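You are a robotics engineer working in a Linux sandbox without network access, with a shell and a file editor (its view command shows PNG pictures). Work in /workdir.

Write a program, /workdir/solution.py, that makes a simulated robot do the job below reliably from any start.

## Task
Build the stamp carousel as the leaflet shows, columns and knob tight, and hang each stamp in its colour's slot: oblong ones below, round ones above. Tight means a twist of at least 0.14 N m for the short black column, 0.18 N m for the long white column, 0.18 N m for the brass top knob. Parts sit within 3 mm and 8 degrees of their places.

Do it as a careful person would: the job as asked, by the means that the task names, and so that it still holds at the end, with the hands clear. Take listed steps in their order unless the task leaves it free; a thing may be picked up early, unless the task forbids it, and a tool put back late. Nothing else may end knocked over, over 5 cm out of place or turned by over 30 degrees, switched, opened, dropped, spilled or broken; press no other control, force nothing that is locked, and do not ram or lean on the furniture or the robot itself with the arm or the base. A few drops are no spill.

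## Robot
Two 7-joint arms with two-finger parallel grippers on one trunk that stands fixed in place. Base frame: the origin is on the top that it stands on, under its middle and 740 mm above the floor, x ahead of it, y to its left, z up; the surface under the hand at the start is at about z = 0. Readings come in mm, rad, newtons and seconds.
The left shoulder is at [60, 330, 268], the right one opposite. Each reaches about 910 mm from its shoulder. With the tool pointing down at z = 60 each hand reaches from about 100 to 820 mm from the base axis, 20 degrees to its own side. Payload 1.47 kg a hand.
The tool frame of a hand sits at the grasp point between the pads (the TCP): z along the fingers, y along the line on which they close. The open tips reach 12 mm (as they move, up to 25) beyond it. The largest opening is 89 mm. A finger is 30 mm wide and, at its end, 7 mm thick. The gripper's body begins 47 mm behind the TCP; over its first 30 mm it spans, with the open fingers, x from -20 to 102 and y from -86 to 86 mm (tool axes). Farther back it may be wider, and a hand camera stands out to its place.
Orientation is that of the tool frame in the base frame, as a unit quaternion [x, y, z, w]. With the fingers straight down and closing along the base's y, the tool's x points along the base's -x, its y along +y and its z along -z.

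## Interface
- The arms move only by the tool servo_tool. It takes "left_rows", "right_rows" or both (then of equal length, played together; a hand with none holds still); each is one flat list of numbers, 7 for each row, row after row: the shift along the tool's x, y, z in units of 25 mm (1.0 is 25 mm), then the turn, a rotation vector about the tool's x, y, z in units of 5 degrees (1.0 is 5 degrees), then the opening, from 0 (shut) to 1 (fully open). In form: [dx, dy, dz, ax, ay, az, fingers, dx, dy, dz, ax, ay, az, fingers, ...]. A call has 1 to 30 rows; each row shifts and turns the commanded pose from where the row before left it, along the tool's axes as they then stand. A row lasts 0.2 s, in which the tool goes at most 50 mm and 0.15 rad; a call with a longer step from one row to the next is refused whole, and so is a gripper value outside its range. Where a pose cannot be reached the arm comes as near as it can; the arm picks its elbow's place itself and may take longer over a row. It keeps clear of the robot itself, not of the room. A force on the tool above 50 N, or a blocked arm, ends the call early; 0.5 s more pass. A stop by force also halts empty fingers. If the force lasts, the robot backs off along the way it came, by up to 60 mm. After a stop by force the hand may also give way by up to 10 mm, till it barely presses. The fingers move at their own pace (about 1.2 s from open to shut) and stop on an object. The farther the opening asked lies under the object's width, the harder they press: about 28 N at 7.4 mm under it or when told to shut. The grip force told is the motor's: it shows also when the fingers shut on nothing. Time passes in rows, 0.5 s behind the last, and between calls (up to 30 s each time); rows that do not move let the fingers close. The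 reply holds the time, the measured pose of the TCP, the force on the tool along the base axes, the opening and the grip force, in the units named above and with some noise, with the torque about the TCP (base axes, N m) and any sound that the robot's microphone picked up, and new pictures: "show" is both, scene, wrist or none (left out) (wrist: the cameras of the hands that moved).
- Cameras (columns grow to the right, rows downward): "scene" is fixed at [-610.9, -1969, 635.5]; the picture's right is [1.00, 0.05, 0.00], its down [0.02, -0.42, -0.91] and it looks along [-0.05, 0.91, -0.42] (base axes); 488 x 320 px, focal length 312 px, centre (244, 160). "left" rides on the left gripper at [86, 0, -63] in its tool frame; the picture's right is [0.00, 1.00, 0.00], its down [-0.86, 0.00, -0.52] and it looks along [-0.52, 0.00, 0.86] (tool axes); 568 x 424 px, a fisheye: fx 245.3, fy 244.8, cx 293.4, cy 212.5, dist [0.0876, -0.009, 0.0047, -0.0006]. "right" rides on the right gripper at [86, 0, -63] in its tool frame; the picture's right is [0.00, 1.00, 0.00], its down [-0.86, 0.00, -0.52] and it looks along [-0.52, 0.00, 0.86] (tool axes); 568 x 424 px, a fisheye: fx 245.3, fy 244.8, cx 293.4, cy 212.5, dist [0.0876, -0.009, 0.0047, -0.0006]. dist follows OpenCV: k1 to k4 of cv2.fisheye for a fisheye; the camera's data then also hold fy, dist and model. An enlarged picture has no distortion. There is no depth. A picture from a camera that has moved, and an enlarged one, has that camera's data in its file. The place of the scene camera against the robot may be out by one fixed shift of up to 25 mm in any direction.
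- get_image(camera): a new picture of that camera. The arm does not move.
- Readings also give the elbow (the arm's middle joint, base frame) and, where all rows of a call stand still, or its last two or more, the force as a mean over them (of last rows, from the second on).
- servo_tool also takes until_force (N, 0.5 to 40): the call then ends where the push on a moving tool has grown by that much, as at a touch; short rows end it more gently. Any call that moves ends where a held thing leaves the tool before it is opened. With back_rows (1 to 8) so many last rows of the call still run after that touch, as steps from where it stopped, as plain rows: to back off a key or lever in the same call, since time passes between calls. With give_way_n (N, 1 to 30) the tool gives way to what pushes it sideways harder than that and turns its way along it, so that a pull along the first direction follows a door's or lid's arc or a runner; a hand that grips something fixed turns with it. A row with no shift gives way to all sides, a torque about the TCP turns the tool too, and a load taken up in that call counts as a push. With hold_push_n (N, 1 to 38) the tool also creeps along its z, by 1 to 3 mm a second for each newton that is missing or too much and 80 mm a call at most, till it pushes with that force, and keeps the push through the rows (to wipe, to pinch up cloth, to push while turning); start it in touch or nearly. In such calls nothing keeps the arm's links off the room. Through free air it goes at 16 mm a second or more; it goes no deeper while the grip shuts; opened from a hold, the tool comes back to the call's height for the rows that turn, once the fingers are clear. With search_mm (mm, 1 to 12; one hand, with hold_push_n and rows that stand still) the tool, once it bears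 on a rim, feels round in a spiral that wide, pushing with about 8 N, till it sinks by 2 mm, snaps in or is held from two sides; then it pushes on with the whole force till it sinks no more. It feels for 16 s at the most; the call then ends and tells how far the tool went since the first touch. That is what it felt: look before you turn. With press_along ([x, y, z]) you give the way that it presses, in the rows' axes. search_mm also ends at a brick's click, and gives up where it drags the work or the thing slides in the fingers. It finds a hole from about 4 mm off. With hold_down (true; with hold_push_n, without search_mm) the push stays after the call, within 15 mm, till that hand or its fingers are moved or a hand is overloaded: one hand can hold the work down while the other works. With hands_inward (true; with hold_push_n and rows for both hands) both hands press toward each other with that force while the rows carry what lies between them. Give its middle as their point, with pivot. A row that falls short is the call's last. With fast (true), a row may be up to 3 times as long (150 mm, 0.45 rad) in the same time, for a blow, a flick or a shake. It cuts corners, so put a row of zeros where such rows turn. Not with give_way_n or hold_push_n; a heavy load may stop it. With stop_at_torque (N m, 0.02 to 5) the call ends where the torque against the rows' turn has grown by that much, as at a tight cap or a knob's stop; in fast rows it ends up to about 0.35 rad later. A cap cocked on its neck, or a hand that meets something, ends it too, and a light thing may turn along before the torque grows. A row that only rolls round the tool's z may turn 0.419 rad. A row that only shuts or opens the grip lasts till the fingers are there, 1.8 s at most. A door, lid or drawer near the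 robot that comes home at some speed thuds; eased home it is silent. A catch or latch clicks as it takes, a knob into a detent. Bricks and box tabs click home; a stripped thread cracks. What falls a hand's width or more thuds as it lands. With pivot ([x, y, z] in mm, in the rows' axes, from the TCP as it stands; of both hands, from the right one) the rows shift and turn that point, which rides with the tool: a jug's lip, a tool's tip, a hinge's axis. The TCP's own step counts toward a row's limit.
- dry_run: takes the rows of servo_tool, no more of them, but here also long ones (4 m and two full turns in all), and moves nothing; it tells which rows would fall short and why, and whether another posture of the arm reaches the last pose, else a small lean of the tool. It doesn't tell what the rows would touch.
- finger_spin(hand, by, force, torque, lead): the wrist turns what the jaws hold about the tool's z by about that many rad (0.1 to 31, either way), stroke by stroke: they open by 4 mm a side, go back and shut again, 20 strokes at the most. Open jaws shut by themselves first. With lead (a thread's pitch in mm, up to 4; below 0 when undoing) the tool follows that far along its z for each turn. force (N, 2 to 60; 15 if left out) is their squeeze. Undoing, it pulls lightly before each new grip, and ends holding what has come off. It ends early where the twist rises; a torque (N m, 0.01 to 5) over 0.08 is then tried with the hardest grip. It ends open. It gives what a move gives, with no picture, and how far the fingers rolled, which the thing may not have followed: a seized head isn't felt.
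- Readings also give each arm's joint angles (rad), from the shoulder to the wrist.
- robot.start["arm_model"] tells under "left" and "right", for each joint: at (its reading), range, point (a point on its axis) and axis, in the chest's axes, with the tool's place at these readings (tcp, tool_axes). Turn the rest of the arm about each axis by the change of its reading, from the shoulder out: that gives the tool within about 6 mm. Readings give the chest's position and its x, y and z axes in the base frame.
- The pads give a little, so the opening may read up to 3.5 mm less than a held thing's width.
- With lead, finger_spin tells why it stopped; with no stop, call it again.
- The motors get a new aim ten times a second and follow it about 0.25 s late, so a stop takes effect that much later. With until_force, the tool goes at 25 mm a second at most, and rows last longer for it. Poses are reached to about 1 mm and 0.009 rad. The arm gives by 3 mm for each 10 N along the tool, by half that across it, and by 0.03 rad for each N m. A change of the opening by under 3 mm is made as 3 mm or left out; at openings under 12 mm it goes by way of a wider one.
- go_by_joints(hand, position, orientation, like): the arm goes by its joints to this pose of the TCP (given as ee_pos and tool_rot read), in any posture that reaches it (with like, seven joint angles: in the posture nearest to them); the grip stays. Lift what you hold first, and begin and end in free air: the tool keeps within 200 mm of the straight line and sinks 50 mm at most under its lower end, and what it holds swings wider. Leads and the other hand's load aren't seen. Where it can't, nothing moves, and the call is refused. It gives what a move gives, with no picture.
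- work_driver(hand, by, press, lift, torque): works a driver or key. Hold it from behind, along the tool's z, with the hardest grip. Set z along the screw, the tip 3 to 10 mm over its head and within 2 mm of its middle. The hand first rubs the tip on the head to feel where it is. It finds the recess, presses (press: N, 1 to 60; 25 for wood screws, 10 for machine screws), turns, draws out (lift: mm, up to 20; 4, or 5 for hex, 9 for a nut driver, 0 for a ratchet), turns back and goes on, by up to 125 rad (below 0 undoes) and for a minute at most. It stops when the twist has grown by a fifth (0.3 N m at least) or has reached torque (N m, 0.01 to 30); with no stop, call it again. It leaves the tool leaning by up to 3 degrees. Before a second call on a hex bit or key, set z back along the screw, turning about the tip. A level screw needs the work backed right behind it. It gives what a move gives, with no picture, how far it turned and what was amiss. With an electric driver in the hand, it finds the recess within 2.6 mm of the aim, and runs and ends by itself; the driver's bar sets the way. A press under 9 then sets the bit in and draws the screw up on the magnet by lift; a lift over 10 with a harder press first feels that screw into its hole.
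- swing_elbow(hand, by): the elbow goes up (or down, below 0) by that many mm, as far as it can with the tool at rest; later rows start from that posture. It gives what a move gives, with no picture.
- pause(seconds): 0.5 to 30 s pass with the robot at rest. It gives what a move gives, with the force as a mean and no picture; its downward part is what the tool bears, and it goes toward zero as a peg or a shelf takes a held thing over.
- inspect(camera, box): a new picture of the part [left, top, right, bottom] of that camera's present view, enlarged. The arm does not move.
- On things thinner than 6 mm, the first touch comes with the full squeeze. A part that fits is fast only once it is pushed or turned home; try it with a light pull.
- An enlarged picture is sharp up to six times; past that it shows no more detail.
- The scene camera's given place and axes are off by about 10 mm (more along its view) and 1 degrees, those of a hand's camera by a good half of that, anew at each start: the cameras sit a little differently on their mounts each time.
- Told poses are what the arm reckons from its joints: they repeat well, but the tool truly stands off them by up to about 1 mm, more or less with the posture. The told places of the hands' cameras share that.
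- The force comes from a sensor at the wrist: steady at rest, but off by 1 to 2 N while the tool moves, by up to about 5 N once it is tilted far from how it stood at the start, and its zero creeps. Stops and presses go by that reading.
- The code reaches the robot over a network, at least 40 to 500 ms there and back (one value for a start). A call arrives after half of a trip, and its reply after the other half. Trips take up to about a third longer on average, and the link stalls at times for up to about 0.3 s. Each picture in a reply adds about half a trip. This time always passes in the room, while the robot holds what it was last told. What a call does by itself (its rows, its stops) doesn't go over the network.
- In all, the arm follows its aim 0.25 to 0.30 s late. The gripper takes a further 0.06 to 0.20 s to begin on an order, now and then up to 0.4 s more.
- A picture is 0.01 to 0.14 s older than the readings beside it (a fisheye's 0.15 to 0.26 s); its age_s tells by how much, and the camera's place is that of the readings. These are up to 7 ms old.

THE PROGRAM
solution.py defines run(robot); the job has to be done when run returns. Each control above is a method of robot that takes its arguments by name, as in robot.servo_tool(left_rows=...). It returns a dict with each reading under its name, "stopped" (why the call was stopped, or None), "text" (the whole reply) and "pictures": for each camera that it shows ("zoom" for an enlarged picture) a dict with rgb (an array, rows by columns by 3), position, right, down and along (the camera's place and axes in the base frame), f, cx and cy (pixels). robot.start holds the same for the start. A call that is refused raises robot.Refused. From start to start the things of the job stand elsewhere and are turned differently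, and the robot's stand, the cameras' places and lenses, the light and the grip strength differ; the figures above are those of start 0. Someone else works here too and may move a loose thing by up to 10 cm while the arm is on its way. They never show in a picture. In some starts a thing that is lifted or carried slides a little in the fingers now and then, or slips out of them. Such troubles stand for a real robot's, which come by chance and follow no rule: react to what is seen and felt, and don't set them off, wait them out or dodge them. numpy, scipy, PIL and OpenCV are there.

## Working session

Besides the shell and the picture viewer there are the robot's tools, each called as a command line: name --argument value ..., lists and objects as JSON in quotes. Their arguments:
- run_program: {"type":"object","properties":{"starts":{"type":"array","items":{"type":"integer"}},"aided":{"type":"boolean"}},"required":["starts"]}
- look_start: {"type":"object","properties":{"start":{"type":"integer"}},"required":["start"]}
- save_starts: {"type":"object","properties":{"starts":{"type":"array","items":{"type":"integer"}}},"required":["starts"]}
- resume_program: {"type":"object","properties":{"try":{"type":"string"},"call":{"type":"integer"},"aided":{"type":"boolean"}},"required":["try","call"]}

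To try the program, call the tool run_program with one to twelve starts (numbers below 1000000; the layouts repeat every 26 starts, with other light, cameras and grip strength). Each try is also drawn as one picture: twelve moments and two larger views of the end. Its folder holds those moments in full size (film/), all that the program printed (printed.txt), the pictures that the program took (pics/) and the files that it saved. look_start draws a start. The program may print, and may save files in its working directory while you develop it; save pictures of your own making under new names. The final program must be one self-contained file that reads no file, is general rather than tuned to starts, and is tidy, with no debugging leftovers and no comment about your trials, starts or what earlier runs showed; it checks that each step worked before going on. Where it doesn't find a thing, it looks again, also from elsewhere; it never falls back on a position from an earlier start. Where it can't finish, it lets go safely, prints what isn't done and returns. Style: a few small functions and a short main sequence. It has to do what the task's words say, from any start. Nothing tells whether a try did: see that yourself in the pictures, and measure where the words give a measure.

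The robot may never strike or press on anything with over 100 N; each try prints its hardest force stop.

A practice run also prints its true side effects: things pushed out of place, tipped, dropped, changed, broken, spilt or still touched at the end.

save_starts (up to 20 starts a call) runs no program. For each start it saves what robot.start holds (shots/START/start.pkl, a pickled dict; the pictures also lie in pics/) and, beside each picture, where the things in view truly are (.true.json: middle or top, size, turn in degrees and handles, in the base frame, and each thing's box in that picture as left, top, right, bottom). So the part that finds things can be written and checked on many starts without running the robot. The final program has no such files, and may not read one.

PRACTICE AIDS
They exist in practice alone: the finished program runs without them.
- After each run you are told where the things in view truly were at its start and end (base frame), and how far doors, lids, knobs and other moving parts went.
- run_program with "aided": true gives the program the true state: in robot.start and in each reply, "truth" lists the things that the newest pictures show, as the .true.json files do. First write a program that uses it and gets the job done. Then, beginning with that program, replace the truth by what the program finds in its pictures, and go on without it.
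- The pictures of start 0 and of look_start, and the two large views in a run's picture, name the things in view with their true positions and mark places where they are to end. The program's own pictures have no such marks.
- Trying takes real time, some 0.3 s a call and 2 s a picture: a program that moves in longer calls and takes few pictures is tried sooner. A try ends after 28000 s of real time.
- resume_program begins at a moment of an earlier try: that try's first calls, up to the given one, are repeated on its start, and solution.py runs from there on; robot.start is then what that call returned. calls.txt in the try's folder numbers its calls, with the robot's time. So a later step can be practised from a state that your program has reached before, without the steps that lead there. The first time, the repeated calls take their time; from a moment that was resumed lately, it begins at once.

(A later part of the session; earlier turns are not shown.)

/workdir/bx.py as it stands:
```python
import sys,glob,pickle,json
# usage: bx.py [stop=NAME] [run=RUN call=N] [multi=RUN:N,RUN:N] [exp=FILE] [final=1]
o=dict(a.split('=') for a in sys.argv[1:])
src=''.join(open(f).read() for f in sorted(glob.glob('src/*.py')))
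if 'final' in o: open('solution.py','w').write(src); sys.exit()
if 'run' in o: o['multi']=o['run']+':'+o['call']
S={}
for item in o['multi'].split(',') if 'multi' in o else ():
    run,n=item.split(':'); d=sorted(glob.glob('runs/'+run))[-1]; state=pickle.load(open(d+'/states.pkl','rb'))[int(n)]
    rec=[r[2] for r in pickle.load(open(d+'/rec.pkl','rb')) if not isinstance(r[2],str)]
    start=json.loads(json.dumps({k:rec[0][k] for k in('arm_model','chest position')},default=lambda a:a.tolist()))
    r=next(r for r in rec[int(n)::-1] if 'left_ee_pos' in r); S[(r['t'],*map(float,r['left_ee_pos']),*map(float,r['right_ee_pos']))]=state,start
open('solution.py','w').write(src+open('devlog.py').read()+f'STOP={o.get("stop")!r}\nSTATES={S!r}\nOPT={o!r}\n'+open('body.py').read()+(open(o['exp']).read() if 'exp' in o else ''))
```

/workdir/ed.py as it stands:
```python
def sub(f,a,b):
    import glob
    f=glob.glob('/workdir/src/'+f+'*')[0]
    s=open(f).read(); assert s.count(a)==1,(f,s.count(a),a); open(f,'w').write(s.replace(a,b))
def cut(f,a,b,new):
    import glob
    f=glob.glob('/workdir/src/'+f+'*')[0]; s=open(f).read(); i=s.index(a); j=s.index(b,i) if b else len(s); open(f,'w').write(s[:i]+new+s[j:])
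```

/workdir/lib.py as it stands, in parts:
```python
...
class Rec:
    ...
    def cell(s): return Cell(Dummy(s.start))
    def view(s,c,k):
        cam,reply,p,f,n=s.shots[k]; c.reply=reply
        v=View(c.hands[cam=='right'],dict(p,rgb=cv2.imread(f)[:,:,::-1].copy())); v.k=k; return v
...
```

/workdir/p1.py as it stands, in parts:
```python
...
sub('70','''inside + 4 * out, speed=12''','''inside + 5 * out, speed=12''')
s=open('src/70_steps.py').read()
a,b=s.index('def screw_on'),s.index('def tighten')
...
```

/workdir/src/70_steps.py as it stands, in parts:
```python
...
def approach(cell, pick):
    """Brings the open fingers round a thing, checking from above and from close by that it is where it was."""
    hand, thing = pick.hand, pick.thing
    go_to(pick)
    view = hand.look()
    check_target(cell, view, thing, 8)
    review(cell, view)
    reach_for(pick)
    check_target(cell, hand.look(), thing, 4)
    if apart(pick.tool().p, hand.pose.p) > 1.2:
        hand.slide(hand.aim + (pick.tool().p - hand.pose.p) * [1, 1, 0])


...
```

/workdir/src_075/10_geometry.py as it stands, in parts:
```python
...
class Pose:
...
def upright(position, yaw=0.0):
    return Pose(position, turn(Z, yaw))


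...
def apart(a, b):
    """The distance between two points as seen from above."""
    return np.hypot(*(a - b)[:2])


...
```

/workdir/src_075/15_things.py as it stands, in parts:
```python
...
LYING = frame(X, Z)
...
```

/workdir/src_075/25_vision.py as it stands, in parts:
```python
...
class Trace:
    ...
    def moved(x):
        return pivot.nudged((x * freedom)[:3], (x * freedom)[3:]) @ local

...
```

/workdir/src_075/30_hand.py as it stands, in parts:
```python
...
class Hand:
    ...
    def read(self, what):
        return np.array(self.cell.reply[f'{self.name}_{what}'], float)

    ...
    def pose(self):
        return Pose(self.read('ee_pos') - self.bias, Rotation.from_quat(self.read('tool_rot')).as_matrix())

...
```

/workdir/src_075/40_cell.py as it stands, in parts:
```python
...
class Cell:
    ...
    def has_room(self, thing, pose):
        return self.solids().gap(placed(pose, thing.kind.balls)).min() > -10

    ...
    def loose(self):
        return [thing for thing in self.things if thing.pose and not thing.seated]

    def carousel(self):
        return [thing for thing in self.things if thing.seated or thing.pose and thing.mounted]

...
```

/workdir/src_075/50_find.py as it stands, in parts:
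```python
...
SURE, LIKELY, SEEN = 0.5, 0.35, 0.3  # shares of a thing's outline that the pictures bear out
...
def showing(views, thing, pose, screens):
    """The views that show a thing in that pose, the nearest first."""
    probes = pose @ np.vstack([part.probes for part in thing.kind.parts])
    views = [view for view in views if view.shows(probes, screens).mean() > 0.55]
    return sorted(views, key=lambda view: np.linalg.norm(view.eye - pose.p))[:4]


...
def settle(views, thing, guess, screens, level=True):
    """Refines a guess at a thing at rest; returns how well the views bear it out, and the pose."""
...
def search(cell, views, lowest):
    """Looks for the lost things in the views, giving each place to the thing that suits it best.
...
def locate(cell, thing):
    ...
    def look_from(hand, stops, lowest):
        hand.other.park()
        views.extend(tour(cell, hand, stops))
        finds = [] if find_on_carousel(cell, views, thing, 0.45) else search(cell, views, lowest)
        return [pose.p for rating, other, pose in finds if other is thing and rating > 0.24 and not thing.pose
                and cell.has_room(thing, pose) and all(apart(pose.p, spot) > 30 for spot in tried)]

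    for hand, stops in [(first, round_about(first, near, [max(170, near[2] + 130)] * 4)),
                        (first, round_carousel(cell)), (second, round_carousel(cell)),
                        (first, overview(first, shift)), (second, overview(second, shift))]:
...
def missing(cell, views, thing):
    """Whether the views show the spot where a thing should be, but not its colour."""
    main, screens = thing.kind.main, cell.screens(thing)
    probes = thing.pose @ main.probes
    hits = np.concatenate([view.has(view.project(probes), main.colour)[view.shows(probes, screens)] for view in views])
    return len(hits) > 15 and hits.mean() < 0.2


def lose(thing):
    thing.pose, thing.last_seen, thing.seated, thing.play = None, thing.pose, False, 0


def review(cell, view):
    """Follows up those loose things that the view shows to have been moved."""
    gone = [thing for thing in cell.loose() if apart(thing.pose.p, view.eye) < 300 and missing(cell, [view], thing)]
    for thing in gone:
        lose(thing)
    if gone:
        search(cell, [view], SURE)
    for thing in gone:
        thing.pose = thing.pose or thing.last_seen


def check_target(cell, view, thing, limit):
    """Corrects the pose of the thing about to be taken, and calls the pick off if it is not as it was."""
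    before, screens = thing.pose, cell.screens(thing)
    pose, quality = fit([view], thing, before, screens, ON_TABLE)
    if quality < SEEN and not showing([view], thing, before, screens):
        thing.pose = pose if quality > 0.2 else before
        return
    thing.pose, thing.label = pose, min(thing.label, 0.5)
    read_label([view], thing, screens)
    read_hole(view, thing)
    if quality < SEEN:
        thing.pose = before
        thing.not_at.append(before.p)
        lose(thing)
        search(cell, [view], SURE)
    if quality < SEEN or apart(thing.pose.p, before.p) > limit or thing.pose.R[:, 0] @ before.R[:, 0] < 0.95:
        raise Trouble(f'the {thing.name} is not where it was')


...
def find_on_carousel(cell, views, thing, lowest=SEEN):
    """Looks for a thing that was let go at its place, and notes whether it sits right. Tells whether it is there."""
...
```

View /workdir/v1.png

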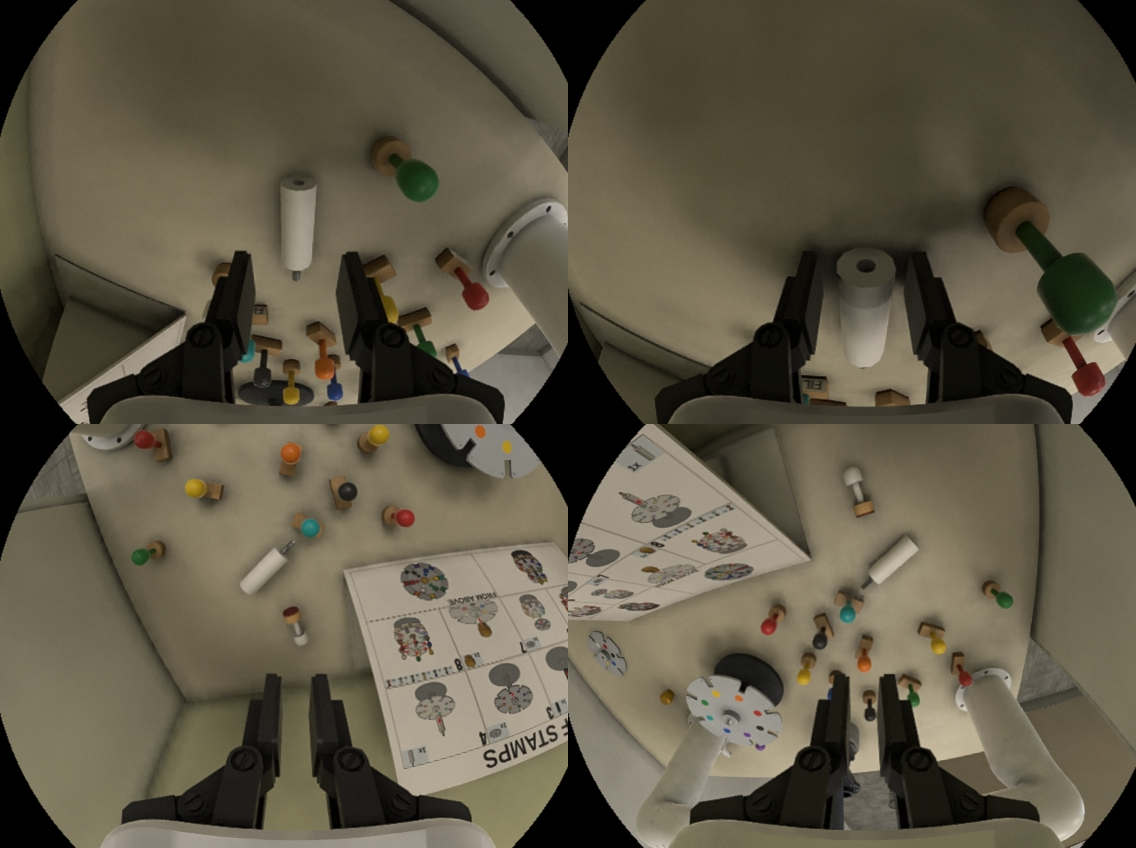

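```bash
cd /workdir && grep -n "review(" src/*.py && PYTHONPATH=. python3 - <<'E'
from ed import *
cut('50','def review(','def check_target','''def has_moved(cell, views, thing):
    """Whether the nearer views speak against a loose thing's pose; three that show its spot have to bear it out."""
    views, screens = [view for view in views if apart(thing.pose.p, view.eye) < 300], cell.screens(thing)
    if len(showing(views, thing, thing.pose, screens)) > 2:
        return settle(views, thing, thing.pose, screens)[0] < SEEN
    return bool(views) and missing(cell, views, thing)


def review(cell, views):
    """Follows up those loose things that the views show to have been moved."""
    gone = [thing for thing in cell.loose() if has_moved(cell, views, thing)]
    for thing in gone:
        lose(thing)
    if gone:
        search(cell, views, SURE)
    for thing in gone:
        if not thing.pose and cell.has_room(thing, thing.last_seen):
            thing.pose = thing.last_seen


''')
sub('50',"""        finds = [] if find_on_carousel(cell, views, thing, 0.45) else search(cell, views, lowest)
        return [pose.p for rating, other, pose in finds if other is thing and rating > 0.24 and not thing.pose
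                and cell.has_room(thing, pose) and all(apart(pose.p, spot) > 30 for spot in tried)]
""","""        find_on_carousel(cell, views, thing, 0.45)
        review(cell, views)
        finds = [] if thing.pose else search(cell, views, lowest)
        return [pose.p for rating, other, pose in finds if other is thing and rating > 0.24 and not thing.pose
                and cell.has_room(thing, pose) and all(apart(pose.p, spot) > 30 for spot in tried)]
""")
s=open('src/70_steps.py').read().replace('review(cell, view)','review(cell, [view])'); open('src/70_steps.py','w').write(s)
E
cat > e421.py <<'E'

_undump=undump
def undump(c,s):
    _undump(c,s); T={t.name:t for t in c.things}
    for n,x,y,a in [('teal oblong stamp',311,-106,53),('purple oblong stamp',45,165,-81),('red round stamp',318,11,0)]: T[n].pose=upright([x,y,0],np.radians(a-90))
    d=np.array([-1,-4,0])
    for t in c.carousel(): t.pose=t.pose+d
    w=T['long white column']; w.pose=None; w.last_seen=Pose([362,-137,150],LYING)
    for h in c.hands: h.aim,h.opening,h.load=h.pose,h.width,None
make_room=lambda cell:None
E
python3 bx.py multi=076_start421:280 exp=e421.py "stop=orange oblong stamp"
```

```text
src/50_find.py:406:def review(cell, view):
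src/70_steps.py:47:    review(cell, view)
src/70_steps.py:96:    review(cell, view)
```

resume_program --try "075_start421" --call 324

```text
start 421: the program ran to its end; ended at 1137 s after 121 calls; force stops 0; side effects: none; picture: runs/077_start421/film.png
truly, at the start (base frame, mm): large slotted disc middle [1.0, 523.0, 8.0], turned 69.0 degrees; red oblong stamp middle [150.0, -271.0, 33.0], turned -6.0 degrees; orange oblong stamp middle [222.0, -110.0, 33.0], turned 150.0 degrees; yellow oblong stamp middle [230.0, -226.0, 33.0], turned -119.0 degrees; green oblong stamp middle [125.0, -178.0, 33.0], turned -130.0 degrees; teal oblong stamp middle [305.0, 91.0, 33.0], turned -69.0 degrees; blue oblong stamp middle [-32.0, -118.0, 33.0], turned -39.0 degrees; purple oblong stamp middle [45.0, 165.0, 33.0], turned -81.0 degrees; black oblong stamp middle [277.0, -56.0, 33.0], turned -176.0 degrees; small slotted disc middle [330.0, 519.0, 8.0], turned -44.0 degrees; red round stamp middle [106.0, 45.0, 33.0], turned -15.0 degrees; white round stamp middle [358.0, -163.0, 33.0], turned -59.0 degrees; green round stamp middle [286.0, -331.0, 33.0], turned 168.0 degrees; yellow round stamp middle [217.0, -8.0, 33.0], turned -126.0 degrees; blue round stamp middle [168.0, -45.0, 33.0], turned -95.0 degrees; black round stamp middle [105.0, -96.0, 33.0], turned 45.0 degrees
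truly, at the end (base frame, mm): large slotted disc middle [183.0, 138.0, 94.0], turned -88.0 degrees; red oblong stamp middle [186.0, 64.0, 79.0], turned 3.0 degrees; orange oblong stamp middle [222.0, -110.0, 33.0], turned 150.0 degrees; yellow oblong stamp middle [230.0, -226.0, 33.0], turned -119.0 degrees; green oblong stamp middle [125.0, -178.0, 33.0], turned -130.0 degrees; teal oblong stamp middle [318.0, -114.0, 33.0], turned 26.0 degrees; blue oblong stamp middle [-32.0, -118.0, 33.0], turned -39.0 degrees; purple oblong stamp middle [45.0, 165.0, 33.0], turned -81.0 degrees; black oblong stamp middle [277.0, -56.0, 33.0], turned -176.0 degrees; small slotted disc middle [330.0, 519.0, 8.0], turned -44.0 degrees; red round stamp middle [318.0, 11.0, 33.0], turned 14.0 degrees; white round stamp middle [570.0, -339.0, 12.0], turned 165.0 degrees; green round stamp middle [286.0, -331.0, 33.0], turned 168.0 degrees; yellow round stamp middle [217.0, -8.0, 33.0], turned -126.0 degrees; blue round stamp middle [168.0, -45.0, 33.0], turned -95.0 degrees; black round stamp middle [105.0, -96.0, 33.0], turned 45.0 degrees
```

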